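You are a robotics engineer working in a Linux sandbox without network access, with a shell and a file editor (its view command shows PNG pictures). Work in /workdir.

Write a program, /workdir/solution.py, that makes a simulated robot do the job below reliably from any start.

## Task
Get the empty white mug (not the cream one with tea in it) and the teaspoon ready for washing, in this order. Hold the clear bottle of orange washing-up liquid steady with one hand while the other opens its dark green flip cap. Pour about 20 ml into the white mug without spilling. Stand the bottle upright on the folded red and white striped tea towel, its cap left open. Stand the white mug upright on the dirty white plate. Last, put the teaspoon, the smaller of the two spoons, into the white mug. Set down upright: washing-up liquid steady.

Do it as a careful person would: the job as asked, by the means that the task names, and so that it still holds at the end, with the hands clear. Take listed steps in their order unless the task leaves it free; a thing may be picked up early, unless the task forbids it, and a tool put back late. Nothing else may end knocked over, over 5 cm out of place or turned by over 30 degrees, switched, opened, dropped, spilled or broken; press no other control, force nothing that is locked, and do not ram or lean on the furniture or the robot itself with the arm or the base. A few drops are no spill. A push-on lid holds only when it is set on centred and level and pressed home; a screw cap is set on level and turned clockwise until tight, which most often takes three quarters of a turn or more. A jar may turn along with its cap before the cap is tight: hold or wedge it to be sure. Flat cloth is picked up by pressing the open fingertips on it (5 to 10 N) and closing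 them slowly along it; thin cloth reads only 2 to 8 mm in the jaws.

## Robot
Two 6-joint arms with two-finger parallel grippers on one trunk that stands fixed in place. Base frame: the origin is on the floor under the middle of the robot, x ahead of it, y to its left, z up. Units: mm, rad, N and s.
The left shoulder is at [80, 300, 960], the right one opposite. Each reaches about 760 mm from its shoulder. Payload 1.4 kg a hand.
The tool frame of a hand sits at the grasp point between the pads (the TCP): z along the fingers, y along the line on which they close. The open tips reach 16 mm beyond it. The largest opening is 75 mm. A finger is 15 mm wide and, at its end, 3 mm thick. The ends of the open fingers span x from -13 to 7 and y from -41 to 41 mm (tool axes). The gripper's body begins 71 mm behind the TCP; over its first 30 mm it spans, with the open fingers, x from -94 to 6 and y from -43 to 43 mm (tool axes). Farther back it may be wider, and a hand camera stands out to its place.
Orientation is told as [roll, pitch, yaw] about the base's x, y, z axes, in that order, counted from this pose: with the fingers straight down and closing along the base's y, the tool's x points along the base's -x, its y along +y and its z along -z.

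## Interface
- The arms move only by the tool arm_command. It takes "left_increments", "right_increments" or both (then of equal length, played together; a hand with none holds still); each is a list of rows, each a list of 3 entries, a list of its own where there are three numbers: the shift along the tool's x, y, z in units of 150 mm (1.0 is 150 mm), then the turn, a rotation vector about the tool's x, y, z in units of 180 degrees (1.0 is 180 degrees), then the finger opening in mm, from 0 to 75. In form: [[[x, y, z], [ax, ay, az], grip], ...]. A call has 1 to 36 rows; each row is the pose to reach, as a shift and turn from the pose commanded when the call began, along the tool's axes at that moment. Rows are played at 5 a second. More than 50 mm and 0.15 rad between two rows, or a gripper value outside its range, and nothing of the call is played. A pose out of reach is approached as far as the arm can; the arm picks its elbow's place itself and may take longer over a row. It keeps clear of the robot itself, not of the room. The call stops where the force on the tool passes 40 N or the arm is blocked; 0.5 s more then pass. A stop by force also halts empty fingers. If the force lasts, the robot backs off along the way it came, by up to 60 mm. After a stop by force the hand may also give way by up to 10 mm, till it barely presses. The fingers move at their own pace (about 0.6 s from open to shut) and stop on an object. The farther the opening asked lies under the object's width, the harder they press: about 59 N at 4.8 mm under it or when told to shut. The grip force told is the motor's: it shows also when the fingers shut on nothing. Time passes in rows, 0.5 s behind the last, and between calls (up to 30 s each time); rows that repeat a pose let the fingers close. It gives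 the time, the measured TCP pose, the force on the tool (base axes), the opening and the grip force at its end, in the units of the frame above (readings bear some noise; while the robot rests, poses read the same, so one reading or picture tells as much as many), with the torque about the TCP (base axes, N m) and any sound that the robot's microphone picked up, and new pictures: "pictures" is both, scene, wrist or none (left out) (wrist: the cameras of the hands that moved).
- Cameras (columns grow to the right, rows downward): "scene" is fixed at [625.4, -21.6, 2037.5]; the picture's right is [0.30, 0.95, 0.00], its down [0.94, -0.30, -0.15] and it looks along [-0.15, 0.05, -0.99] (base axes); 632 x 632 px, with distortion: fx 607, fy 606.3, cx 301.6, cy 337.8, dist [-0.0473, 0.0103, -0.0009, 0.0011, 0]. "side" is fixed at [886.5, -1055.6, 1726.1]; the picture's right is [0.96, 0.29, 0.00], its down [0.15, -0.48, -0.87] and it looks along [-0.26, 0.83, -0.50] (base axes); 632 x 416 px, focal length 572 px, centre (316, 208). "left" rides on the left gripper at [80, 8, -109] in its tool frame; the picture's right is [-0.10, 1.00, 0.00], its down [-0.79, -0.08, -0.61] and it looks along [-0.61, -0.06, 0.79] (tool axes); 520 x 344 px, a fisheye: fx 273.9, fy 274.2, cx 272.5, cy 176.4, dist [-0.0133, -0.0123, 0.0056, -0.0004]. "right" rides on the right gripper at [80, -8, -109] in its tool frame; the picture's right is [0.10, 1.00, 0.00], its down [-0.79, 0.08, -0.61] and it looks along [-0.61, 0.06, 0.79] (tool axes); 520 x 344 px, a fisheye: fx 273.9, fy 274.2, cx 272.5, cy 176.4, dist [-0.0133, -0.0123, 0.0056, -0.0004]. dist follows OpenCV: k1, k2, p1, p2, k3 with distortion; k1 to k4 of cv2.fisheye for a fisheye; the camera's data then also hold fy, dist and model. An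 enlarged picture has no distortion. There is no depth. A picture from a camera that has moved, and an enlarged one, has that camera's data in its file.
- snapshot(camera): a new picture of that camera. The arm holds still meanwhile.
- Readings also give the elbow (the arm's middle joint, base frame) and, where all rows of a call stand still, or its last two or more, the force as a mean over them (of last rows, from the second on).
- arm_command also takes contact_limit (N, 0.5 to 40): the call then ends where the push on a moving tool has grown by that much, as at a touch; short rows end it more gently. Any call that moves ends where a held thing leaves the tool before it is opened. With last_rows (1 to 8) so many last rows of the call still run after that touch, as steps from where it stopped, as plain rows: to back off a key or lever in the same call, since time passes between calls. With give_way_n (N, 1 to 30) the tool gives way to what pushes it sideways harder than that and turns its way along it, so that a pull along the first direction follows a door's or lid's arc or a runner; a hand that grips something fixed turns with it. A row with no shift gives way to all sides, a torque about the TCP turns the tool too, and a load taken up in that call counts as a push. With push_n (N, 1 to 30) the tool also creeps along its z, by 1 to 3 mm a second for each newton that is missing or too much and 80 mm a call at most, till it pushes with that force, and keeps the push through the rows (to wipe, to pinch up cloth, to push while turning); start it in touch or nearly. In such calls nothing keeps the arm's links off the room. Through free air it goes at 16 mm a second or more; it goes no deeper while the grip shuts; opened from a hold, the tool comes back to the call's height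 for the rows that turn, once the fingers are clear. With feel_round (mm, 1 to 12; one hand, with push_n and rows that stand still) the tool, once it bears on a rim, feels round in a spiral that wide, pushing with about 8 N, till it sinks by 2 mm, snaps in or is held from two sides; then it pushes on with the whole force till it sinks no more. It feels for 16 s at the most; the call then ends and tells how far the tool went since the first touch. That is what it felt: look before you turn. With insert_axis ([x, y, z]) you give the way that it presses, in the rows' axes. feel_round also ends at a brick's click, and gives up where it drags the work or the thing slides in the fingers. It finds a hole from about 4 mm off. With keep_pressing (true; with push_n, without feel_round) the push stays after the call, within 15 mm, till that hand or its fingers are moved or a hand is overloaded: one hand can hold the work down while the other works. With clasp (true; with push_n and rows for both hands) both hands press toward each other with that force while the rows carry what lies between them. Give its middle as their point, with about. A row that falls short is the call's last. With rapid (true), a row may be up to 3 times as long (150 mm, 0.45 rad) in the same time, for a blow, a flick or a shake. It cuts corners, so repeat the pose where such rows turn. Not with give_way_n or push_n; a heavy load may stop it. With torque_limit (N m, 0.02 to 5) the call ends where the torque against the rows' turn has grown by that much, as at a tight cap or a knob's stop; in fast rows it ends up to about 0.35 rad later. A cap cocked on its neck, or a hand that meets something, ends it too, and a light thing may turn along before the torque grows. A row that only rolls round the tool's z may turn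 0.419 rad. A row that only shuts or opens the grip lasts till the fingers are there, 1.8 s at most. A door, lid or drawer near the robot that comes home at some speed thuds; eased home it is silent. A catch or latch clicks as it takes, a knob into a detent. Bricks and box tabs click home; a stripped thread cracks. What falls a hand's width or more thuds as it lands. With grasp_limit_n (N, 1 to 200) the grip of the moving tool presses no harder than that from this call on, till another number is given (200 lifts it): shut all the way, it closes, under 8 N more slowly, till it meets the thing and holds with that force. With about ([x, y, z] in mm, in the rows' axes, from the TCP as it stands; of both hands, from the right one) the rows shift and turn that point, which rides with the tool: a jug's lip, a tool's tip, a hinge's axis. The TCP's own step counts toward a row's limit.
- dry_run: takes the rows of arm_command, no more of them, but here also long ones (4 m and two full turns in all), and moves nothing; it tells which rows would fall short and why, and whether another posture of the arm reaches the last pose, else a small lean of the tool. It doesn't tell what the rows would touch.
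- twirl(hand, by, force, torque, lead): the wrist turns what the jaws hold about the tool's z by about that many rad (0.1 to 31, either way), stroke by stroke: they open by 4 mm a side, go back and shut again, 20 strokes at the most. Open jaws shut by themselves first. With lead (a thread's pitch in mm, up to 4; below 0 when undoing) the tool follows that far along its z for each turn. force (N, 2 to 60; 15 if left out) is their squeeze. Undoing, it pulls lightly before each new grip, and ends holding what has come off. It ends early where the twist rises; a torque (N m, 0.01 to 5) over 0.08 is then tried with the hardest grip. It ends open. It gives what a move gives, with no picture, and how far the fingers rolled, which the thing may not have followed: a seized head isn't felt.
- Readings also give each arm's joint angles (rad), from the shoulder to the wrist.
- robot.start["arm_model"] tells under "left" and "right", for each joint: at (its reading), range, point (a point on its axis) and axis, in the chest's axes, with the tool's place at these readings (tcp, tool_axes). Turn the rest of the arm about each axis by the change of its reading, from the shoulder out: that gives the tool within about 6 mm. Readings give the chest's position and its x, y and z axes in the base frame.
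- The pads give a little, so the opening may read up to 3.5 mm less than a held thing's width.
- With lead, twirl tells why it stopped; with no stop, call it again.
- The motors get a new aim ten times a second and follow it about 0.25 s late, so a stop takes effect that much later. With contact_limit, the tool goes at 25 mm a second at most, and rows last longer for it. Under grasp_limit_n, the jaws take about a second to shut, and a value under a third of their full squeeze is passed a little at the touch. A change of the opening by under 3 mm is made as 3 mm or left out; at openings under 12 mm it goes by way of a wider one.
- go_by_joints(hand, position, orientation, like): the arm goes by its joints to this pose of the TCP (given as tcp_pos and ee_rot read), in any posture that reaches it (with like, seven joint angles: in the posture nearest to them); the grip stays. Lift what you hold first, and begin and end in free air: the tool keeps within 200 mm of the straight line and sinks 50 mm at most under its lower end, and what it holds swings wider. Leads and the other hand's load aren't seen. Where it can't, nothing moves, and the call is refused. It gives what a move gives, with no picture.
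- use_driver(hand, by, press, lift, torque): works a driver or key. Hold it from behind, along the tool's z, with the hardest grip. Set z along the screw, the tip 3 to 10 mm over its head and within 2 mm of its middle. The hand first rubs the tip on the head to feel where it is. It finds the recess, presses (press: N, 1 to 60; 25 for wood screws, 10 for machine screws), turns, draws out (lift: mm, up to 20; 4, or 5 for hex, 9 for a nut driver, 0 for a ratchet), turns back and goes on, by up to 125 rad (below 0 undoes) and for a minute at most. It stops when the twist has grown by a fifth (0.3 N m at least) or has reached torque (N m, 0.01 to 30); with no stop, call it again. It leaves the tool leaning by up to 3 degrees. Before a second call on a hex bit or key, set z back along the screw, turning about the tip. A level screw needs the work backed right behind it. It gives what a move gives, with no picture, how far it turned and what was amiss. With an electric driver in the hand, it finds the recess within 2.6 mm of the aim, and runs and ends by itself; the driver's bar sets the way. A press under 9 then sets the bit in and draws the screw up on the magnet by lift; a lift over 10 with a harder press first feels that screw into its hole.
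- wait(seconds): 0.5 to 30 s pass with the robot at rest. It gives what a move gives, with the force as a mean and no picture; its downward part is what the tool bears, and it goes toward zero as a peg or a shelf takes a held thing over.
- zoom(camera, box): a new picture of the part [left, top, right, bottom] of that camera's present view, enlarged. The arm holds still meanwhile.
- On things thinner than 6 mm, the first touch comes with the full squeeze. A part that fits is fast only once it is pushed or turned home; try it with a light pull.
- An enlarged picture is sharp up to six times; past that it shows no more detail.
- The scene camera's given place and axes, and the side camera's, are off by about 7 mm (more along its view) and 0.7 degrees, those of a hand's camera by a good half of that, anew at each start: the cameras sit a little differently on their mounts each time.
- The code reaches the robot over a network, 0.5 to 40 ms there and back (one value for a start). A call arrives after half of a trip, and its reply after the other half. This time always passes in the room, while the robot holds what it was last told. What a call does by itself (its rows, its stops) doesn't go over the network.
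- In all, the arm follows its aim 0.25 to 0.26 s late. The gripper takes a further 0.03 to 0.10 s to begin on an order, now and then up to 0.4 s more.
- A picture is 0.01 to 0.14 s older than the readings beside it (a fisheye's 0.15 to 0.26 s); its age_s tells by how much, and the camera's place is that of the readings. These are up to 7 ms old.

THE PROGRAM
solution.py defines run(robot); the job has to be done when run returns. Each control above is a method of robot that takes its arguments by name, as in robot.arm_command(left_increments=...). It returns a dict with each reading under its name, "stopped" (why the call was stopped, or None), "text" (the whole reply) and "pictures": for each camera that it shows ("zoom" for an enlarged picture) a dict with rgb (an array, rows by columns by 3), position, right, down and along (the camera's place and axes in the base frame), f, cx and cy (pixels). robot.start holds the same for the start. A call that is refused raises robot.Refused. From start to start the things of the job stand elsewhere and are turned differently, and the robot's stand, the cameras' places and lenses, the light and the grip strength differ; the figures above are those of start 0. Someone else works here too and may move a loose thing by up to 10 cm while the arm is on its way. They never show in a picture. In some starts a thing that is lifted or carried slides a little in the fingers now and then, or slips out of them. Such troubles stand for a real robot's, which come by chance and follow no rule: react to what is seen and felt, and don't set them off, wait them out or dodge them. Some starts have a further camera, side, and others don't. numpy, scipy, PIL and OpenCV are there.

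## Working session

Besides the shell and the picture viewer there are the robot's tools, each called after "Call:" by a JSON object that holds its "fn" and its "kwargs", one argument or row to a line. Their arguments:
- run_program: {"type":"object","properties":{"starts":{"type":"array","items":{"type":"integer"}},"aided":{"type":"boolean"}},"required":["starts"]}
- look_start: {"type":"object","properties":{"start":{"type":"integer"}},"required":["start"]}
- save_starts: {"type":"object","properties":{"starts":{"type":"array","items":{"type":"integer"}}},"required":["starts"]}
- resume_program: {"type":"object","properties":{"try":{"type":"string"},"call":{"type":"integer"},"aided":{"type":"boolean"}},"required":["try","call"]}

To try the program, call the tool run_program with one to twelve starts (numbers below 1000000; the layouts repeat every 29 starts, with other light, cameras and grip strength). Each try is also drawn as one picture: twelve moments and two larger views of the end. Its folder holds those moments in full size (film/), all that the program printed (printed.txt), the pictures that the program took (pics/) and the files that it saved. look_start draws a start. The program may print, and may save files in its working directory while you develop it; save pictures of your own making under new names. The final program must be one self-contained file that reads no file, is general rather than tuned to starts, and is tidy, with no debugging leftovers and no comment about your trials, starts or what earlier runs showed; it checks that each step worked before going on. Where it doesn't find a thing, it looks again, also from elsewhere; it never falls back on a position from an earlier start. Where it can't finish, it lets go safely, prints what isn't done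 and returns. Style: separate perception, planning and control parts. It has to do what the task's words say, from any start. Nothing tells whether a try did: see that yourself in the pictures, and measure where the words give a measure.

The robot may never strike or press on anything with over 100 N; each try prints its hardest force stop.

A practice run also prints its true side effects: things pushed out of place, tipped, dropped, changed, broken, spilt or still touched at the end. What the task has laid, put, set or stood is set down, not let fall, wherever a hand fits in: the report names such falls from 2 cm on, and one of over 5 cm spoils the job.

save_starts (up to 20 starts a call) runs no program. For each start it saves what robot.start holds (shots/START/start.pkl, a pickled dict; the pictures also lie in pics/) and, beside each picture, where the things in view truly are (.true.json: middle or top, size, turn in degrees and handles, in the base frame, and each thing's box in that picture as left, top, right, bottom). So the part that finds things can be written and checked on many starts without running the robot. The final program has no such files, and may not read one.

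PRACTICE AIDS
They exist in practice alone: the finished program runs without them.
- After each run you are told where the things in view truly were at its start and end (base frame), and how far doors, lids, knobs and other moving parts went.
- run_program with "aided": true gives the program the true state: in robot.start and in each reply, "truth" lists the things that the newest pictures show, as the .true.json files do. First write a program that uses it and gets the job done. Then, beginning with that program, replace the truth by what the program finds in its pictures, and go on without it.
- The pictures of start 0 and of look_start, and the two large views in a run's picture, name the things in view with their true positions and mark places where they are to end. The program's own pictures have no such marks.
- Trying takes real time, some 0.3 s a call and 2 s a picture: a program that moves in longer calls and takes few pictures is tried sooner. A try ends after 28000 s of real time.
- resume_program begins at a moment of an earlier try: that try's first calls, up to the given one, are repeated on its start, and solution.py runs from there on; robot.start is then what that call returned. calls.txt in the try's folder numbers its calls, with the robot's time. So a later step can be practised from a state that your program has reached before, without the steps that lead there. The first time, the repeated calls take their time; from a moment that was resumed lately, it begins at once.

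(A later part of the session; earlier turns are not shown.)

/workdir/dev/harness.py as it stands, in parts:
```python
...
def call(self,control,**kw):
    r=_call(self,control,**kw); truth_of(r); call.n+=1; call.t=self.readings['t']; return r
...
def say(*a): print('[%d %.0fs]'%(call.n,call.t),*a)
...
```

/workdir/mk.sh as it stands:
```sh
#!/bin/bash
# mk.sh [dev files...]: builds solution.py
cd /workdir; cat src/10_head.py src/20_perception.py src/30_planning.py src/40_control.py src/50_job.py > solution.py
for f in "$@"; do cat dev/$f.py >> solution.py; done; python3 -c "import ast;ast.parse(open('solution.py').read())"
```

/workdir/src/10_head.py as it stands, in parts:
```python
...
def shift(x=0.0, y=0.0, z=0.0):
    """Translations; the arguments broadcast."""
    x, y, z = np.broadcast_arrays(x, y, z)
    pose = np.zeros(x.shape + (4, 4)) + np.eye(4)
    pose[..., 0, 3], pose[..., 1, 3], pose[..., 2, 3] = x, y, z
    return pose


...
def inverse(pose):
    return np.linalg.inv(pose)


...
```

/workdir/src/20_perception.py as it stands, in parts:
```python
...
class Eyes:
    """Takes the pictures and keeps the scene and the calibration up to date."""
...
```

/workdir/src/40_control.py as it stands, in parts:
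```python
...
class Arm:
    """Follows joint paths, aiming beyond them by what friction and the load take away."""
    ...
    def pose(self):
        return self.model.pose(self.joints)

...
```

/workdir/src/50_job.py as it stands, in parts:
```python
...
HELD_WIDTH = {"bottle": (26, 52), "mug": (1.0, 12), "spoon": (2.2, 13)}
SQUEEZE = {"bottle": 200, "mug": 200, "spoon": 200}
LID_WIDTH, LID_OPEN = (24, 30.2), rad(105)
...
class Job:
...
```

```bash
cd /workdir && sed -n 331,700p src/20_perception.py
```

```text
        rim, inside = (np.median(view.colours(transform(mug.pose, ring(radius, MUG_HEIGHT))), 0) - white
                       for radius in (MUG_RADIUS - 2, 16))
        dullness = max(-0.1 - brightness(rim), 0) + max(-1.1 - brightness(inside), 0)
        ranked.append((mug.score - 3 * abs(warmth(rim)) - 2 * dullness, mug.pose))
    return [pose for merit, pose in sorted(ranked, key=lambda entry: -entry[0])[:1] if merit > 0.1]


def find_worktop(view):
    """Each cell's distance beyond the front edge: the line where the warm floor gives way to the cool stone."""
    seen = view.shows(grid_points(0))
    slope = np.stack(gradients(blur(warmth(view.colours(grid_points(0))), 2))[::-1], -1)[seen]
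    fall, places = -slope / (length(slope)[:, None] + 0.01), GRID[seen]
    strong = length(fall) > 0.3
    lines = []
    for normal in ring(1, 0, 720)[np.r_[-160:160], :2]:
        votes = np.bincount((places[strong] @ normal / 4).clip(0).astype(int), fall[strong] @ normal)[40:160]
        lines.append((votes.max(), *normal, 4 * (np.argmax(votes) + 40.5)))
    _, x, y, distance = max(lines)
    return GRID @ [x, y] - distance


def along_sight(view, points, height=WORKTOP):
    """Where the lines of sight to points cross a height."""
    eye = place_of(view.camera)
    return (eye + (points - eye) * (eye[2] - height) / np.maximum(eye[2] - points[:, 2:], 1))[:, :2]


def covered(view, points):
    """The cells that a convex body hides or covers in the picture."""
    corners = cv2.convexHull(np.int32(cells(along_sight(view, points))))
    return cv2.fillConvexPoly(np.zeros(GRID.shape[:2], np.uint8), corners, 1)


def beside(view, poses):
    """The cells in view where none of these things is seen."""
    taken = np.max([covered(view, hull_of(name, pose)) for name, pose in poses.items()], 0)
    return view.shows(grid_points(0)) & (cv2.dilate(taken, disc(12)) == 0)


def find_clutter(view, searched):
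    """The searched cells that other things take up. Marks too small to be things are left out."""
    across, down = gradients(blur(view.colours(grid_points(0)), 0.8))
    steepness = np.sqrt((across ** 2 + down ** 2).sum(-1))
    grain = cv2.medianBlur(np.uint8(steepness.clip(0, 0.04) * 5000), 45) / 5000
    edges = np.uint8((steepness > np.maximum(3.6 * grain, 0.06)) & searched)
    labels, _ = ndimage.label(cv2.morphologyEx(edges, cv2.MORPH_CLOSE, disc(4)))
    spans = [max(side.stop - side.start for side in box) * CELL for box in ndimage.find_objects(labels)]
    return ndimage.binary_fill_holes(np.array([0, *spans])[labels] > 72)


def spot_spoon(view, poses):
    """The likeliest place of the teaspoon. Longer cutlery runs on beyond the shape's ends."""
    searched = beside(view, {name: pose for name, pose in poses.items() if name != "spoon"}) & (find_worktop(view) > 10)
    colour = view.colours(grid_points(8))
    contrast = colour - cv2.medianBlur(np.uint8(colour * 45), 35) / np.float32(45)
    feature = np.minimum(abs(brightness(contrast)) + 2 * abs(warmth(contrast)), 0.45)
    yaws = np.arange(0, 2 * np.pi, rad(4))
    scores, best = match_map(feature, [stencil(spoon_corners(), yaw) for yaw in yaws])
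    beyond = np.array([(x, y, 0) for x in range(76, 100, 2) for y in range(-14, 15, 2)])
    ranked = []
    for cell in peaks(scores * searched, 6):
        spoon = standing(*GRID[cell], yaws[best[cell]])
        ends = look_up(feature * searched, cells(transform(spoon @ turn("z", np.array([0, np.pi])), beyond)))
        profiles = ends.reshape(2, 12, 15).mean(1)
        running_on = (profiles[:, 3:-3].max(1) - profiles.min(1)).max()
        ranked.append((scores[cell] - running_on, spoon))
    return [pose for _, pose in sorted(ranked, key=lambda entry: -entry[0])[:1]]


# --- Close looks


def measure_bottle(view, guess, play=np.pi):
    """The bottle's pose, turned by play at most from the guess, and its lid's angle."""
    guess = view.fit(cap_outline(view, guess), guess, spread(14)).pose
    turned, sightings = guess @ turn("z", np.arange(-play, play, rad(4))), []
    for lid in rad([0, 45, 85, 120, 145]):
        best = max(turned, key=lambda pose: view.agreement(bottle_outline(view, pose, lid), pose, 2.0))
        for pose in best @ turn("z", np.array([0, np.pi] if lid == 0 and play > 2 else [0])):
            sightings.append(replace(view.fit(bottle_outline(view, pose, lid), pose, spread(1, yaw=0.05)), lid=lid))
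    return max(sightings, key=lambda sighting: sighting.score)


def measure_mug(view, guess):
    mug = view.fit(rim_outline(), guess, spread(5))
    turned = mug.pose @ turn("z", np.arange(0, 2 * np.pi, rad(3)))
    sides = np.vstack([strokes([(44, y, 82), (56, y, 84), (68, y, 78)], 8, closed=False) for y in (-6.5, 6.5)])
    top, left, right = (brightness(view.colours(transform(turned, sides[:8, 0] * [1, y, 1]))) for y in (0, -2, 2))
    standing_out = np.minimum(top - left, 0.4).mean(-1) + np.minimum(top - right, 0.4).mean(-1)
    return Sighting(turned[np.argmax(view.agreement(sides, turned, 2.0) + standing_out)], mug.score)


def measure_spoon(view, guess):
    return view.fit(strokes(spoon_corners(), 130), guess, spread(5, yaw=0.06))


def mouth_of(view, mug):
    """The brightness at points all over the mug's mouth."""
    points = np.vstack([ring(radius, MUG_HEIGHT, 3 * radius) for radius in range(2, 40, 2)])
    return look_up(blur(brightness(view.colour), 3), view.project(place_of(mug) + points))


def mug_floor(view, mug):
    """Points of the mug's floor that the camera sees through its mouth."""
    points = transform(mug, np.vstack([ring(radius, MUG_FLOOR + 4) for radius in (8, 16, 22, 28)]))
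    in_mouth = along_sight(view, points, place_of(mug)[2] + MUG_HEIGHT)
    return points[length(in_mouth - place_of(mug)[:2]) < MUG_BORE - 4]


def outline_of(part, view, pose):
    """What a thing, or the bottle's shut cap, is known by where it is expected."""
    outline = {"bottle": lambda: np.vstack([flank_outline(view, pose), collar_side_outline(view, pose)[::2]]),
               "cap": lambda: np.vstack([collar_side_outline(view, pose), lid_side_outline(view, pose)]),
               "towel": lambda: strokes(towel_corners(), 96), "spoon": lambda: strokes(spoon_corners(), 130),
               "mug": rim_outline, "plate": plate_outline}[part]()
    return outline[view.shows(transform(pose, outline[:, 0]))]


def shadow_of(view, balls):
    """The cells that these balls (x, y, z, radius) hide from the camera."""
    eye, shadow = place_of(view.camera), np.zeros(GRID.shape[:2], np.uint8)
    for ball, centre in zip(balls, cells(along_sight(view, balls[:, :3]))):
        gain = (eye[2] - WORKTOP) / (eye[2] - ball[2])
        cv2.circle(shadow, np.int32(centre), int((ball[3] + 20) * gain / CELL), 1, -1)
    return shadow


def unhidden(view, points, balls):
    return look_up(shadow_of(view, balls), cells(along_sight(view, points))) == 0


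def hull_of(name, pose):
    """Points whose convex hull holds a thing."""
    points = {"bottle": np.vstack([bottle_body(), ring(32, LID_TOP)]),
              "mug": np.vstack([ring(MUG_RADIUS, 0), ring(MUG_RADIUS, MUG_HEIGHT), [(80, 0, 20), (80, 0, 85)]]),
              "plate": ring(PLATE_RADIUS, PLATE_RIM), "towel": towel_corners() * 1.03, "spoon": spoon_corners()}[name]
    return transform(pose, points)


# --- What the robot knows of the room


@dataclass
class Scene:
    """The job's things, and for each cell its distance to other things and to the bare worktop's border."""
    poses: dict = field(default_factory=dict)
    lid_angle: float = 0.0
    liquid_in_mug: bool = False
    spoon_in_mug: bool = False
    clutter: np.ndarray = None
    bare: np.ndarray = None

    def distance(self, name, other):
        return length(place_of(self.poses[name] - self.poses[other])[:2])

    def supported(self, pose):
        """The pose, upright, at the height of what lies under it."""
        heights = [height for name, height in SUPPORT_HEIGHT.items()
                   if length(place_of(pose - self.poses[name])[:2]) < 75]
        return standing(*place_of(pose)[:2], yaw_of(pose), WORKTOP + max(heights, default=0))


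class Calibration:
    """A Kalman filter for the scene camera's offset and for the zeros of both arms' joints."""

    OFFSET, ZEROS = np.array([20.0, 20.0]), np.array([0.015, 0.02, 0.02, 0.045, 0.045, 0.045])
    THING = spread(3.0, 1.0, 0.03, 0.005)
    DRIFT, GATE = 0.2, 45.0

    def __init__(self, models):
        self.models = models
        self.covariance = np.diag(np.concatenate([self.OFFSET, self.ZEROS, self.ZEROS]) ** 2)
        for model in models:
            model.offset, model.zero = np.zeros(3), np.zeros(6)

    def slots(self, model):
        return 2 + 6 * self.models.index(model) + np.arange(6)

    def loosen(self, model, share=1.0):
        """The zeros change a little with the arm's posture."""
        self.covariance[self.slots(model), self.slots(model)] += (share * self.DRIFT * self.ZEROS) ** 2

    def effects(self, model, joints, point):
        """How each unknown shifts and turns a point that rides with the hand."""
        effects = np.eye(6, 14) * [[1], [1], [0], [0], [0], [0]]
        effects[:, self.slots(model)] = model.jacobian(joints, transform(inverse(model.pose(joints)), point)).T
        return effects

    def doubt(self, model, joints, point):
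        """The covariance of the twist by which a thing at that point may seem to be off."""
        effects = self.effects(model, joints, point)
        return effects @ self.covariance @ effects.T + self.THING

    def learn(self, model, joints, sighting, held=False):
        """Take in a sighting of a standing thing by the hand's camera, or of a held one by the scene camera.
        Gives the twist by which the thing itself is taken to be off, or None for a sighting that cannot be."""
        effects = self.effects(model, joints, sighting.centre) * (1 if held else -1)
        expected = effects @ self.covariance @ effects.T + self.THING
        weights = np.linalg.solve(np.eye(6) + sighting.information @ expected, sighting.information)
        if sighting.twist @ weights @ sighting.twist > self.GATE:
            return None
        gain = self.covariance @ effects.T @ weights
        change = gain @ sighting.twist
        self.covariance -= gain @ effects @ self.covariance
        for each in self.models:
            each.offset = each.offset + [*change[:2], 0]
            each.zero = each.zero + change[self.slots(each)]
        return self.THING @ weights @ sighting.twist


class Eyes:
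    """Takes the pictures and keeps the scene and the calibration up to date."""

    LEAST_SCORE = {"plate": 0.4, "towel": 0.6, "bottle": 0.38, "mug": 0.55, "spoon": 0.42}
    # How a thing is spotted in an overview and measured in an enlarged picture, and the height to centre that on.
    CLOSE_LOOKS = {"bottle": (spot_bottle, measure_bottle, 150), "mug": (spot_mug, measure_mug, 70),
                   "spoon": (spot_spoon, measure_spoon, 0)}

    def __init__(self, link, arms):
        self.link, self.arms = link, arms
        self.scene, self.scores, self.without_spoon = Scene(), {}, None
        self.overview = View(link.readings["pictures"]["scene"])
        self.calibration = Calibration([arm.model for arm in arms])
        self.lenses = {arm: link.readings["pictures"][arm.side] for arm in arms}
        self.mounts = {arm: self.find_mount(arm, self.lenses[arm]) for arm in arms}

    @staticmethod
    def find_mount(arm, picture):
        """The hand camera's true pose in the tool's frame, from where it sees the fingers."""
        told = inverse(arm.nominal.pose(arm.joints)) @ camera_pose(picture)
        fingers = View(picture, told).fit(finger_outline(arm.gap), np.eye(4), spread(4, 4, 0.007, 0.007))
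        return inverse(fingers.pose) @ told if fingers.score > 0.4 else told

    def picture(self, camera):
        return self.link.call("snapshot", camera=camera)["pictures"][camera]

    def close_up(self, point, radius=100):
        return View(self.link.call("zoom", camera="scene", box=self.overview.box(point, radius))["pictures"]["zoom"])

    def hand_view(self, arm, point=None, radius=42):
        """What a hand's camera sees once the arm is at rest; enlarged round a point if one is given."""
        self.link.call("wait", seconds=0.5)
        camera = arm.pose @ self.mounts[arm]
        if point is None:
            return View(self.picture(arm.side), camera)
        box = View(self.lenses[arm], camera).box(point, radius)
        return View(self.link.call("zoom", camera=arm.side, box=box)["pictures"]["zoom"], camera)

    def renew_overview(self):
        self.overview = View(self.picture("scene"))

    def forget_calibration(self):
        self.calibration = Calibration(self.calibration.models)

    def note(self, name, sighting):
        """Take a sighting into the scene if it is good enough, and tell whether it is."""
        if sighting.score < self.LEAST_SCORE[name]:
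            return False
        self.scene.poses[name], self.scores[name] = sighting.pose, sighting.score
        if sighting.lid is not None:
            self.scene.lid_angle = sighting.lid
        return True

    def measure(self, name, guess, arm=None):
        _, measure, height = self.CLOSE_LOOKS[name]
        point = transform(guess, height * UP)
        return measure(self.close_up(point) if arm is None else self.hand_view(arm, point, 100), guess)

    def find(self, name, arm=None):
        """Look for a thing where it was last and then all over, from above or with a hand's camera."""
        scene, view = self.scene, self.overview if arm is None else self.hand_view(arm)
        if name not in self.CLOSE_LOOKS:
            return self.note(name, {"plate": find_plate, "towel": find_towel}[name](view))
        sightings = [self.measure(name, scene.poses[name])] if name in scene.poses and arm is None else []
        if not sightings or sightings[0].score < 0.85 * self.scores[name]:
            spot = self.CLOSE_LOOKS[name][0]
            sightings += [self.measure(name, scene.supported(guess), arm) for guess in spot(view, scene.poses)]
        return bool(sightings) and self.note(name, max(sightings, key=lambda sighting: sighting.score))

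    def map_worktop(self, robot_balls):
        """Note what else is on the worktop, and where it is bare."""
        view, worktop = self.overview, find_worktop(self.overview)
        open_to_view = shadow_of(view, robot_balls) == 0
        clutter = find_clutter(view, (worktop > 10) & open_to_view & beside(view, self.scene.poses))
        bare = (worktop > 0) & open_to_view & view.shows(grid_points(0)) & ~clutter
        self.scene.clutter, self.scene.bare = (np.float32(ndimage.distance_transform_edt(region) * CELL)
                                               for region in (~clutter, bare))

    def look_at_lid(self):
        """Note how far the held bottle's lid is open, and tell whether it could be seen."""
        bottle = self.scene.poses["bottle"]
        return self.note("bottle", measure_bottle(self.close_up(transform(bottle, 150 * UP)), bottle, rad(16)))

    def look_for_liquid(self, robot_balls):
        """Note whether there is liquid in the mug, if enough of its floor shows."""
        mug = self.scene.poses["mug"]
        view = self.close_up(transform(mug, 70 * UP))
        floor, rim = mug_floor(view, mug), transform(mug, ring(MUG_RADIUS - 1.6, MUG_HEIGHT))
        floor, rim = (points[unhidden(view, points, robot_balls)] for points in (floor, rim))
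        if len(floor) > 10 and len(rim) > 10:
            tint = np.median(warmth(view.colours(floor))) - np.median(warmth(view.colours(rim)))
            self.scene.liquid_in_mug = tint > 0.15

    def mug_mouth(self):
        mug = self.scene.poses["mug"]
        return mouth_of(self.close_up(transform(mug, 70 * UP)), mug)

    def remember_mug(self):
        self.without_spoon = place_of(self.scene.poses["mug"]), self.mug_mouth()

    def look_for_spoon_in_mug(self):
        """Note whether something has come into the mug's mouth since it was remembered."""
        if self.without_spoon and length(self.without_spoon[0] - place_of(self.scene.poses["mug"])) < 25:
            change = self.mug_mouth() - self.without_spoon[1]
            self.scene.spoon_in_mug = np.mean(abs(change - np.median(change)) > 0.25) > 0.025

    def confirm(self, name, robot_balls):
        """Make sure that what the robot does not hide of a thing is still where it was in the overview."""
        view, pose = View(self.picture("scene")), self.scene.poses[name]
        outline = outline_of(name, view, pose)
        outline = outline[unhidden(view, transform(pose, outline[:, 0]), robot_balls)]
        if len(outline) > 15 and view.agreement(outline, pose, 1.5) < 0.5 * self.overview.agreement(outline, pose, 1.5):
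            raise Trouble(f"the {name} has been moved")

    def watch_pouring(self, arm):
        """Look from above at the mug and at the tilted bottle's cap beside it."""
        bottle = arm.pose @ inverse(arm.grasp)
        view = self.close_up((transform(bottle, COLLAR_TOP * UP) + transform(self.scene.poses["mug"], MUG_HEIGHT * UP)) / 2)
        mug = view.fit(rim_outline(), self.scene.poses["mug"], spread(4))
        if mug.score < 0.25:
            raise Trouble("the mug is not where it was")
        self.scene.poses["mug"] = mug.pose
        cap = view.fit(np.vstack([cap_outline(view, bottle), lid_outline(view, bottle, self.scene.lid_angle)]), bottle,
                       spread(7, 5, 0.04, 0.04))
        if cap.score < 0.25:
            raise Trouble("the bottle's cap is not where it should be")
        arm.grasp = inverse(shift(*cap.twist[:2]) @ bottle) @ arm.pose

    def sight(self, arm, part):
        """Look at a standing thing with a hand's camera, and bring hand and thing into agreement."""
        name = "bottle" if part == "cap" else part
        pose = self.scene.poses[name]
        view = self.hand_view(arm, transform(pose, 207 * UP) if part == "cap" else None)
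        outline = outline_of(part, view, pose)
        self.calibration.loosen(arm.model)
        seen = view.fit(outline, pose, self.calibration.doubt(arm.model, arm.joints, middle_of(outline, pose)))
        error = self.calibration.learn(arm.model, arm.joints, seen) if seen.score > 0.3 else None
        if error is None:
            raise Trouble(f"the {arm.side} hand does not see the {part} where it was")
        self.scene.poses[name] = nudged(pose, seen.centre, error * [1, 1, 1, 0, 0, 1])
```

```bash
cd /workdir && cat src/30_planning.py; ls; ls runs | tail -5
```

```text
# ======================================================================================
# Planning: which hand takes a thing how, where it goes, and by which way
# ======================================================================================

CLUTTER_HEIGHT, LIFT = 105.0, 32.0
LEAST_ROOM, AMPLE_ROOM = 7.0, 30.0
OPENING = {"bottle": 75.0, "mug": 32.0, "spoon": 27.0}
LID_OPENING, LID_LIFT = 60.0, rad(40)
LID_MOVES = ("poised", "pinch", "lifted", "behind", "swept", "withdrawn")
TIP_CORNER = shift(7.0, 0.0, 16.0)
# The height that a hand aims at to look at a thing, and its pitch then.
VIEWS = {"bottle": (135, rad(25)), "mug": (MUG_HEIGHT, rad(58)), "plate": (PLATE_RIM, rad(62)), "spoon": (5, rad(65))}

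# Things as obstacles: upright prisms round a line, as (from, to, hollow radius, thickness, bottom, top).
PRISMS = {
    "bottle": [((-19, 0), (19, 0), 0, 23, 0, 182), ((0, 0), (0, 0), 0, 18, 182, 223)],
    "open lid": [((0, 14), (0, 30), 0, 13, 210, 236)],
    "mug": [((0, 0), (0, 0), 37.7, 2, 0, MUG_HEIGHT), ((40, 0), (70, 0), 0, 8, 0, 87)],
    "plate": [((0, 0), (0, 0), 85, 15, 0, PLATE_RIM), ((0, 0), (0, 0), 0, 75, 0, PLATE_WELL)],
    "towel": [((0, 0), (0, 0), 0, 90, 0, TOWEL_HEIGHT)] + [((-68, y), (68, -y), 0, 17, 0, TOWEL_HEIGHT)
                                                          for y in (-68, 68)],
    "spoon": [((-62, 0), (58, 0), 0, 12, 0, 14)],
}

# Whatever moves is a set of balls (x, y, z, radius).
BALLS = {
    "bottle": np.array([(x, 0, z, 23) for x in (-19, 19) for z in (20, 55, 90, 125, 160)]
                       + [(0, 0, 200, 18), (0, 27, 222, 14)]),
    "mug": np.array([(*point, 15) for z in (14, 48, 81) for point in ring(25, z, 6)]
                    + [(60, 0, 35, 18), (60, 0, 68, 18)]),
    "spoon": np.array([(-66, 0, 3, 4), (-40, 0, 5, 4), (-15, 0, 9, 4), (10, 0, 12, 4), (44, 0, 12, 13), (64, 0, 10, 6)]),
}
FINGER = np.array([(x, radius, z, radius) for z, radius, xs in
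                   ((14, 2, (5, -3)), (0, 3, (4, -14)), (-20, 5.5, (1.5, -15, -30)), (-38, 8, (-1, -25, -48)),
                    (-57, 11, (-4, -30, -56, -83))) for x in xs])
HAND = np.array([(x, y, -81, 10) for x in (-4, -30, -57, -84) for y in (-33, 0, 33)]
                + [(-44, 0, -118, 31), (-44, 0, -166, 42), (-80, 0, -101, 19),
                   (30, 0, -112, 8), (55, 0, -117, 8), (88, 8, -121, 17), (88, -8, -121, 17)])
LINKS = {1: np.array([(0, 0, z, 44) for z in (150, 205, 264)]),
         2: np.array([(0, 0, z, 42) for z in (55, 110, 160, 205)]),
         3: np.array([(0, 0, 0, 48)]),
         4: np.array([(-40, 0, 0, 38)])}
MAST = np.array([(-30, 0, z, 45) for z in range(950, 1600, 50)], float)


def placed(pose, balls):
    centres = transform(pose, balls[:, :3])
    return np.concatenate([centres, np.broadcast_to(balls[:, 3:], centres.shape[:-1] + (1,))], -1)


def arm_balls(model, joints, opening, load=None):
    """The arm, fingers first, with a load of (name, grasp)."""
    frames = model.frames(joints)
    finger = FINGER + [0, opening / 2, 0, 0]
    parts = [placed(frames[-1], np.vstack([finger, finger * [1, -1, 1, 1], HAND]))]
    parts += [placed(frames[index], balls) for index, balls in LINKS.items()]
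    if load is not None:
        parts.append(placed(frames[-1] @ inverse(load[1]), BALLS[load[0]]))
    return np.concatenate(parts, -2)


def prism_distance(sideways, height, bottom, top):
    upward = np.maximum(height - top, bottom - height)
    return np.hypot(np.maximum(sideways, 0), np.maximum(upward, 0)) + np.minimum(np.maximum(sideways, upward), 0)


def ball_distance(balls, others):
    """The least gap between two sets of balls."""
    a, b = balls[..., :3], others[..., :3]
    squares = (a * a).sum(-1)[..., None] + (b * b).sum(-1)[..., None, :] - 2 * a @ np.swapaxes(b, -1, -2)
    return (np.sqrt(abs(squares)) - balls[..., 3:] - others[..., None, :, 3]).min((-1, -2))


def grasps_of(name):
    """The ways to hold a thing, as tool poses in its frame, and what each costs."""
    if name == "bottle":
        ways = [(turn("z", end) @ shift(-4, 0, height) @ pointing(skew, rad(pitch)),
                 (height - 134) / 80 + pitch / 30 + 2 * abs(skew))
                for end, (height, pitch), skew in
                product((0, np.pi), ((134, 0), (144, 0), (144, 6)), rad([0, -10, 10]))]
        ways += [(turn("z", yaw) @ shift(13 - pitch / 6, 0, COLLAR_FOOT + 5.5) @ pointing(0, rad(pitch))
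                  @ inverse(TIP_CORNER), 0.6 + pitch / 100)
                 for yaw, pitch in product(rad(np.arange(0, 360, 15)), (0, 20, 40))]
    elif name == "mug":
        ways = [(turn("z", angle) @ shift(MUG_BORE + 1, side * (62 - pitch) / 3, MUG_HEIGHT - 12 - pitch / 4)
                 @ pointing(side * np.pi / 2, rad(pitch)) @ inverse(TIP_CORNER), (60 - pitch) / 50)
                for angle, side, pitch in product(rad(np.arange(60, 301, 20)), (-1, 1), (30, 40, 50, 60))]
    else:
        pitches = (45, 55, 64, 72, 80, 88)
        by_handle = [(along, 0, pitch, abs(pitch - 82) / 40) for along, pitch in product((-36, -26), pitches)]
        by_neck = [(4, lean, pitch, abs(pitch - 80) / 100 + (lean / 20) ** 2)
                   for lean, pitch in product((0, -9, 9, -17, 17, -25, 25), pitches)]
        ways = [(shift(along, -lean / 8) @ turn("x", rad(lean)) @ pointing(yaw, rad(pitch)) @ inverse(TIP_CORNER), cost)
                for (along, lean, pitch, cost), yaw in product(by_handle + by_neck, (0, np.pi))]
    return np.array([way[0] for way in ways]), np.array([way[1] for way in ways])


def by_collar(grasp):
    return place_of(grasp)[..., 2] > COLLAR_FOOT


def poised(name, hand):
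    """Where the hand waits before it closes in on a thing, and where it withdraws to."""
    back, up = {"bottle": (48, 0), "mug": (0, 48), "spoon": (0, 35), "spoon in mug": (40, 25)}[name]
    return shift(z=up) @ hand @ shift(z=-back)


def lid_moves(bottle, yaw):
    """The hand poses of LID_MOVES, from the yaw given in the bottle's frame: the lid is pinched and
    lifted, and then swept over with one finger."""
    aim = pointing(yaw, rad(6))
    reach = 9 + 5 * np.maximum(-np.sin(yaw), 0)
    pinch = shift(reach * np.cos(yaw), reach * np.sin(yaw) - 1.6, COLLAR_TOP + 3.5) @ aim @ inverse(TIP_CORNER)
    finger = shift(-7, np.sign(np.cos(yaw)) * LID_OPENING / 2, -5)
    behind, swept = (shift(0, y, COLLAR_TOP + 14) @ aim @ finger for y in (-22, 40 - 12 * abs(np.sin(yaw))))
    moves = [pinch @ shift(z=-42), pinch, hinged(LID_LIFT) @ pinch, behind, swept,
             shift(z=22) @ swept @ shift(z=-35)]
    return bottle[..., None, :, :] @ np.stack(moves, -3)


def pouring(spot, tilt):
    """The bottle's poses at these tilts, beside a mug at spot; it tips toward the spot's -y."""
    marks = rad([0, 20, 45, 60, 72, 85, 110])
    aside = np.interp(tilt, marks, [135, 95, 48, 26, 20, 20, 21])
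    height = np.interp(tilt, marks, [COLLAR_TOP + LIFT + 5, 242, 200, 162, 134, 124, 121])
    return spot[..., None, :, :] @ shift(0, aside, height) @ turn("x", tilt) @ shift(z=-COLLAR_TOP)


def spoon_in_mug(mug, toward, lean, spin, height):
    """The spoon's poses over the mug and in it, its tip that high over the floor and leaning toward a yaw."""
    hanging = turn("y", np.pi / 2 - lean) @ turn("x", spin) @ shift(-SPOON_LENGTH / 2, 0, -10)
    tips = np.stack([shift(0 * lean, 0, MUG_HEIGHT + 22), shift(36 * np.tan(lean), 0, MUG_FLOOR + height)], -3)
    return (shift(*place_of(mug)) @ turn("z", toward))[..., None, :, :] @ tips @ hanging[..., None, :, :]


@dataclass
class Choice:
    """A way to do something and its merit; -inf where there is none."""
    merit: float = -np.inf
    plan: object = None

    def __bool__(self):
        return bool(self.merit > -np.inf)


def best_of(merits, plans):
    if not len(merits):
        return Choice()
    best = int(np.argmax(merits))
    return Choice(merits[best], plans[best])


class Planner:
    def __init__(self, scene, arms):
        self.scene, self.arms = scene, arms
        self.random = np.random.default_rng(0)

    def other(self, arm):
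        return next(other for other in self.arms if other is not arm)

    # --- Room and reach

    def room(self, balls, without=(), floor=0.0):
        """The least gap between balls and the scene. floor is added to their gaps above the worktop."""
        height = balls[..., 2] - WORKTOP
        gaps = [height + floor, prism_distance(look_up(self.scene.clutter, cells(balls)), height, -500, CLUTTER_HEIGHT)]
        for name, pose in self.scene.poses.items():
            if name in without:
                continue
            local = transform(inverse(pose), balls[..., :3])
            parts = PRISMS[name] + (PRISMS["open lid"] if name == "bottle" and self.scene.lid_angle > 0 else [])
            for start, end, hollow, thickness, bottom, top in parts:
                line, point = np.subtract(end, start), local[..., :2] - start
                nearest = (point @ line / (line @ line + 1e-9)).clip(0, 1)[..., None] * line
                sideways = abs(length(point - nearest) - hollow) - thickness
                gaps.append(prism_distance(sideways, local[..., 2], bottom or -500, top))
        return (np.min(gaps, 0) - balls[..., 3]).min(-1)

    def rate(self, arm, poses, opening, without, load=None, beside=None, least_slack=0.04, touching=False):
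        """The merit of each run of hand poses [n, k, 4, 4], by its room and its slack to the joints' limits."""
        joints, slack = arm.model.solve(poses)
        merits, slack = np.full(len(poses), -np.inf), slack.min(-1) - least_slack
        for batch in np.array_split(np.flatnonzero(slack > 0), 1 + (slack > 0).sum() // 200):
            if not len(batch):
                continue
            balls = arm_balls(arm.model, joints[batch], opening, load)
            floor = touching * AMPLE_ROOM * (np.arange(balls.shape[-2]) < 2 * len(FINGER))
            room = self.room(balls, without, floor)
            if beside is not None:
                room = np.minimum(room, ball_distance(balls, beside[batch, None]))
            room = room.min(-1)
            merit = np.sqrt(room.clip(0, AMPLE_ROOM) / AMPLE_ROOM) * 2 + np.sqrt(slack[batch].clip(0, 0.3) / 0.3)
            merits[batch] = np.where(room > LEAST_ROOM, merit, -np.inf)
        return merits

    def rate_hold(self, arm, name, hands, without=(), **options):
        """The merit of taking or leaving a standing thing with these hand poses."""
        poses = np.stack([hands, poised(name, hands), shift(z=LIFT) @ hands], 1)
        return self.rate(arm, poses, OPENING[name], (name, *without), touching=name == "spoon", **options)

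    def free_spots(self, name, count, arms):
        """Poses within these arms' range in which a thing can stand on bare worktop that has been seen."""
        random = np.random.default_rng(0)
        places = GRID[::3, ::3][self.scene.bare[::3, ::3] > 15]
        places = places[np.all([length(places - arm.model.origin[:2]) < 730 for arm in arms], 0)]
        if not len(places):
            return np.zeros((0, 4, 4))
        spots = standing(*random.choice(places, count).T, random.uniform(-np.pi, np.pi, count))
        footprint = placed(spots, BALLS[name] * [1, 1, 0, 1])
        on_top = (look_up(self.scene.bare, cells(footprint)) - footprint[..., 3]).min(-1)
        return spots[(on_top > 18) & (self.room(footprint, (name,), floor=500) > 20)]

    def travel(self, name, spots):
        """The cost of moving a thing to each spot."""
        here = self.scene.poses[name]
        return length(place_of(spots) - place_of(here)) / 600 + abs(wrap(yaw_of(spots) - yaw_of(here))) / 8

    # --- Tasks: each tells how well an arm can do it with a given grasp

    def opening(self, arm, grasp):
        """Where the bottle is to stand while the other hand opens it, and that hand's yaw in the bottle's frame."""
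        if by_collar(grasp):
            return Choice()
        stations = np.concatenate([self.scene.poses["bottle"][None], self.free_spots("bottle", 5000, self.arms)])
        holding = self.rate_hold(arm, "bottle", stations @ grasp) - self.travel("bottle", stations)
        holding[0] += 0.3
        stations, holding = stations[holding > -np.inf], holding[holding > -np.inf]
        skews = rad(np.arange(-40, 41, 10))
        station, skew = (index.ravel() for index in np.indices((len(stations), len(skews))))
        yaws = (np.pi if grasp[0, 2] > 0 else 0) + skews[skew]
        holder = arm_balls(arm.model, arm.model.solve(stations @ grasp)[0], BOTTLE_THICKNESS)
        merits = self.rate(self.other(arm), lid_moves(stations[station], yaws), LID_OPENING, ("bottle",),
                           beside=holder[station])
        merits = (merits + holding[station]) / 2 - skews[skew] ** 2
        return best_of(merits, list(zip(stations[station], yaws)))

    def pour(self, arm, grasp):
        """How the frame of pouring() is to be turned about the mug."""
        if by_collar(grasp):
            return Choice()
        spots = self.scene.poses["mug"] @ turn("z", rad(np.arange(0, 360, 6)))
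        hands = pouring(spots, rad([0, 20, 45, 60, 72, 85, 106])) @ grasp
        merits = self.rate(arm, hands, BOTTLE_THICKNESS, ("bottle",), load=("bottle", grasp))
        return best_of(merits - self.travel("bottle", hands[:, 0] @ inverse(grasp)) / 2, spots)

    def standing_on(self, name, support):
        return lambda arm, grasp: self.stand(arm, grasp, name, support)

    def stand(self, arm, grasp, name, support):
        """Where the bottle is to stand on the towel, or the mug on the plate."""
        centre = self.scene.poses[support]
        shorts = np.arange(0, 43, 3) if support == "towel" else np.array([0, 8])
        short, yaw = (grid.ravel() for grid in np.meshgrid(shorts, rad(np.arange(0, 360, 4))))
        inward = arm.model.origin[:2] - place_of(centre)[:2]
        spots = standing(*(place_of(centre)[:2] + short[:, None] * inward / length(inward)).T, yaw,
                         WORKTOP + SUPPORT_HEIGHT[support])
        merits = self.rate_hold(arm, name, spots @ grasp, least_slack=0.0 if support == "towel" else 0.04)
        return best_of(merits - short / 40 - (short / 28) ** 4 - self.travel(name, spots) / 2, spots)

    def insert(self, arm, grasp):
        """How the spoon goes into the mug: the arguments of spoon_in_mug()."""
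        leanings = [(0, 0)] + list(product(rad(np.arange(0, 360, 45)), rad([10, 20])))
        ways = np.array([(*leaning, spin, height) for leaning, spin, height in
                         product(leanings, rad(np.arange(0, 360, 15)), (1.0, 12.0))])
        over, inside = np.moveaxis(spoon_in_mug(self.scene.poses["mug"], *ways.T) @ grasp, 1, 0)
        poses = np.stack([over, inside, poised("spoon in mug", inside)], 1)
        return best_of(self.rate(arm, poses, OPENING["spoon"], ("spoon",)) - 3 * ways[:, 1] ** 2 - ways[:, 3] / 30, ways)

    # --- Choosing hand and grasp

    def next_hold(self, name, task, then=None):
        """How to take a thing for a task, and if possible for the task then as well: (arm, grasp, None), or
        (arm, grasp, spot) where it is first to be put down at spot and taken anew."""
        def worth(arm, grasp):
            merit = task(arm, grasp).merit
            return merit - 1.5 * (then is not None and merit > -np.inf and then(arm, grasp).merit < 0.3)

        def ranked(holds):
            return sorted((hold for hold in holds if hold[2] > -np.inf), key=lambda hold: -hold[2])

        grasps, costs = grasps_of(name)
        usable = ~by_collar(grasps) | (self.scene.lid_angle == 0)
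        grasps, costs = grasps[usable], costs[usable]
        takes = [(arm, arm.grasp, 0.0) for arm in self.arms if arm.held == name] or ranked(
            (arm, grasp, merit) for arm in self.arms
            for grasp, merit in zip(grasps, self.rate_hold(arm, name, self.scene.poses[name] @ grasps) - costs))
        if not takes:
            raise Trouble(f"no hand can take the {name} where it is")
        worths = [worth(arm, grasp) for arm, grasp, _ in takes]
        best = np.argmax(np.add(worths, [merit for _, _, merit in takes]))
        if worths[best] < 1.0:
            uses = ranked((arm, grasp, worth(arm, grasp) - cost) for arm in self.arms
                          for grasp, cost in zip(grasps, costs))
            uses = [use for use in uses if use[2] > worths[best] + 0.6]
            relay = self.relay(name, takes[:30], uses[:16], 1500) or self.relay(name, takes, uses[:60], 6000)
            if relay:
                return relay.plan
        if worths[best] == -np.inf:
            raise Trouble(f"no hold on the {name} would serve")
        return *takes[best][:2], None

    def relay(self, name, takes, uses, count):
        """The best spot to put a thing with one of the holds takes, so that one of the holds uses can be had."""
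        best = Choice()
        for pair in product(self.arms, repeat=2):
            spots = self.free_spots(name, count, pair)
            first, second = ([hold for hold in holds if hold[0] is arm] for holds, arm in zip((takes, uses), pair))
            if first and second and len(spots):
                leaving, retaking = (np.array([self.rate_hold(arm, name, spots @ grasp, least_slack=0.08) + merit
                                               for arm, grasp, merit in holds]) for holds in (first, second))
                choice = best_of(leaving.max(0) + retaking.max(0) - self.travel(name, spots),
                                 [(*first[take][:2], spot) for take, spot in zip(leaving.argmax(0), spots)])
                best = max(best, choice, key=lambda entry: entry.merit)
        return best

    def rest(self, arm):
        """Where the held thing can be put down."""
        spots = self.free_spots(arm.held, 6000, [arm])
        choice = best_of(self.rate_hold(arm, arm.held, spots @ arm.grasp) - 2 * self.travel(arm.held, spots), spots)
        if not choice:
            raise Trouble(f"there is no place to put the {arm.held} down")
        return choice.plan

    @staticmethod
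    def retreat(arm):
        """Where an empty hand goes to come away from what it was at: up if it points down, else back."""
        steps = [(50, 0), (35, 0), (35, 25), (15, 45)] if arm.pose[2, 2] < -0.35 else [(12, 50), (0, 45), (25, 25)]
        poses = [shift(z=up) @ arm.pose @ shift(z=-back) for up, back in steps]
        return next((pose for pose in poses if arm.model.solve(straight(arm.pose, pose))[1].min() > -0.08), arm.pose)

    def viewpoint(self, arm, name, then):
        """Joint angles from which the hand's camera sees a thing from a safe distance, near the hand pose then."""
        height, best_pitch = VIEWS[name]
        yaw, pitch, distance = np.array(list(product(rad(np.arange(-180, 180, 10)), rad(np.arange(-20, 21, 10)),
                                                     (110, 150, 200, 260, 330)))).T
        hands = shift(*transform(self.scene.poses[name], height * UP)) @ pointing(yaw, best_pitch + pitch)
        joints, slack = arm.model.solve(hands @ shift(z=-distance))
        joints, costs = joints[slack > 0.05], (4 * abs(pitch) + distance / 150)[slack > 0.05]
        if not len(joints):
            return Choice()
        costs += length(joints - arm.model.solve(then)[0]) - self.clearance(arm, joints).clip(max=55) / 10
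        return best_of(-costs, joints)

    # --- Ways

    def clearance(self, arm, joints):
        """The gap between the arm, with what it holds, and everything else."""
        other = self.other(arm)
        balls = arm_balls(arm.model, joints, arm.gap, (arm.held, arm.grasp) if arm.held else None)
        robot = np.vstack([arm_balls(other.model, other.joints, other.gap), MAST])
        return np.minimum(self.room(balls, (arm.held,)), ball_distance(balls, robot))

    def free_way(self, arm, goal):
        """A joint path through free air."""
        start = arm.joints
        between = start + self.random.uniform(0, 1, (120, 1)) * (goal - start)
        raised = arm.model.solve(shift(*self.random.uniform((-120, -60, 20), (20, 60, 200), (120, 3)).T)
                                 @ arm.model.pose(between))[0]
        vias = np.vstack([raised, between + self.random.normal(0, 0.35, (120, 6)), [PARKED]])
        vias = vias[((vias > arm.model.LIMITS[0] + 0.1) & (vias < arm.model.LIMITS[1] - 0.1)).all(-1)]
        return self._way(arm, start, goal, vias, (500, 450, 350, 220, 170, 110), 45,
                         lambda joints: (joints, np.ones(len(joints))))

    def carrying_way(self, arm, start, goal):
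        """A joint path that takes the held thing, upright and low, from one raised pose to another."""
        ahead = np.arctan2(arm.grasp[1, 2], arm.grasp[0, 2])
        start, goal = (np.array([*place_of(pose), wrap(yaw_of(pose) + ahead)]) for pose in (start, goal))
        vias = start + self.random.uniform(0, 1, (300, 1)) * (goal - start)
        vias += self.random.normal(0, 1, (300, 4)) * (90, 90, 0, 0.5)
        vias[:, 2] += self.random.choice([0, 0, 15, 25], 300)
        vias = np.vstack([[end + [0, 0, rise, 0] for end in (start, goal) for rise in (25, 95, 130)], vias])

        def solve(states):
            return arm.model.solve(standing(*states[:, :2].T, states[:, 3] - ahead, states[:, 2]) @ arm.grasp)
        return self._way(arm, start, goal, vias, (1, 1, 3, 150), 24, solve)

    def _way(self, arm, start, goal, vias, weights, wanted, solve):
        """The shortest chain of straight legs that keeps the wanted gap, or less where the ends have less."""
        def gaps(states):
            joints, slack = solve(states)
            return np.where(slack > -0.03, self.clearance(arm, joints), -np.inf)

        def leg(a, b):
            return np.linspace(a, b, 2 + int(length((b - a) * weights) / 12))

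        ends, via_gaps = gaps(np.array([start, goal])), gaps(vias)
        for gap, growth in ((wanted, 0.25), (wanted * 0.6, 0.08), (LEAST_ROOM, 0.0)):
            def blocked(states):
                near_ends = (ends - 3 + growth * length((states[:, None] - [start, goal]) * weights)).min(-1)
                return gaps(states) < np.minimum(gap, near_ends)

            nodes = np.vstack([start, goal, vias[via_gaps > gap][:50]])
            costs, clear = length((nodes[:, None] - nodes) * weights) + 30, set()
            while True:
                before = dijkstra(costs, indices=1, return_predecessors=True)[1]
                chain = [0]
                while before[chain[-1]] >= 0:
                    chain.append(before[chain[-1]])
                legs = list(zip(chain, chain[1:]))
                if not legs:
                    break
                if clear.issuperset(legs):
                    return solve(np.vstack([leg(nodes[a], nodes[b]) for a, b in legs]))[0]
                for a, b in set(legs) - clear:
                    if blocked(leg(nodes[a], nodes[b])).any():
                        costs[a, b] = costs[b, a] = 0
                    else:
                        clear.add((a, b))
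        raise Trouble(f"the {arm.side} arm finds no clear way")


dev
ed.py
mk.sh
pics
pics.py
runs
scenes
sheet.py
shots
solution.py
src
start0
view
036_start2
036_start5
037_start13
037_start17
037_start2
```

```bash
cd /workdir && sed -i 's/SQUEEZE = {"bottle": 200, "mug": 200, "spoon": 200}/SQUEEZE = {"bottle": 200, "mug": 200, "spoon": 14}/' src/50_job.py && cat > dev/p1.py <<'EOF'

# pour beside the mug so that the report tells the amount
_pouring=pouring
def pouring(spot,tilt):
    return _pouring(spot@shift(0,52,0),tilt)
Eyes.watch_pouring=lambda s,a:None
_beat=Arm.beat
def beat(self,poses):
    t=call.t; a=np.degrees(np.arccos((self.pose@inverse(self.grasp))[2,2])); _beat(self,poses); say('BEAT rows',len(poses),'dt %.2f'%(self.link.readings['t']-t),'tilt before %.1f after %.1f'%(a,np.degrees(np.arccos((self.pose@inverse(self.grasp))[2,2]))))
Arm.beat=beat
_pour=Job.pour
def pour(self):
    _pour(self); raise SystemExit
Job.pour=pour
EOF
./mk.sh harness p1; grep -rn "ml" runs/030_start2/*.txt | head; ls runs/030_start2; cat runs/030_start2/printed.txt | head -70
```

```text
calls.txt
film
film.png
log.pkl
pics
printed.txt
scene.pkl
solution.py
[5 9s] note plate (536,-64,899,0) 0.80  
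[5 9s] note towel (724,76,900,0) 0.94  
[6 9s] note bottle (458,176,899,75) 0.71 lid 0 [ 455  171 1007] y75.0 t0
[7 9s] note mug (597,262,899,21) 0.75  [612 261 947] y20.0 t0
[8 9s] tint 0.04 n102
[9 9s] note spoon (557,-263,900,156) 0.63  [ 550 -269  907] y155.0 t0
[30 45s] gripped right bottle  y73 p0 gap 45.5 miss [2.1 0.1 0.2]
[33 49s] lifted bottle w 2.6 z 933.0 gap 45.5
[40 58s] set bottle (472,244,900,98) miss [ 0.  -0.6 -1.7]
[54 72s] shut 28.9
[61 91s] note bottle (471,248,900,99) 0.45 lid 145 [ 467  242 1007] y100.0 t1
[63 95s] lifted bottle w 3.2 z 928.0 gap 45.5
[65 97s] confirm mug 96 0.77/0.77
[67 101s] watch 0.49 [ 1.3 -0.5 -0.5] [2.4 1.1 0.3]
[72 112s] tint 1.47 n101
[74 117s] confirm towel 33 0.58/0.58
[81 124s] set bottle (710,68,916,32) miss [1.2 0.5 1.7]
[86 132s] note bottle (712,66,916,35) 0.52 lid 145 [ 706   59 1023] y35.0 t0
[101 149s] gripped left mug  y-48 p40 gap 7.8 miss [0.1 0.1 1.1]
[104 153s] lifted mug w 2.4 z 933.0 gap 7.8
[106 157s] confirm plate 40 0.83/0.85
[114 165s] set mug (536,-64,906,20) miss [ 0.5 -1.3  7.8]
[120 172s] note mug (539,-68,905,17) 0.73  [550 -69 954] y17.0 t0
[121 172s] tint 0.42 n164
[140 196s] gripped right spoon  y-23 p62 gap 5.2 miss [-2.6  0.4  3.7]
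[141 198s] lifted spoon w 0.0 z 931.0 gap 5.2
[148 207s] set spoon (472,-242,900,126) miss [ 3.3 -0.1  0.9]
[155 213s] mouth change 0.000
[157 213s] note spoon (472,-242,900,126) 0.68  [ 465 -247  907] y126.0 t0
[173 235s] gripped right spoon  y23 p78 gap 1.3 miss [-0.7  2.8 -0.3]
[174 236s] lifted spoon w 0.0 z 932.0 gap 1.3
[175 239s] TROUBLE the right arm stopped: stopped in row 6 (right hand): the held thing left the tool; the commanded pose is now the measured one
Looking again, as the right arm stopped: stopped in row 6 (right hand): the held thing left the tool; the commanded pose is now the measured one.
[182 244s] mouth change 0.000
[185 244s] note spoon (517,-228,900,159) 0.72  [ 510 -232  907] y160.0 t18
[194 263s] mouth change 0.000
[209 280s] gripped right spoon  y-19 p69 gap 1.3 miss [-8.   0.8 -0.5]
[210 282s] lifted spoon w 0.0 z 930.0 gap 1.3
[214 287s] confirm mug 23 0.77/0.77
[222 296s] mouth change 0.129
[222 296s] cpu 36
```

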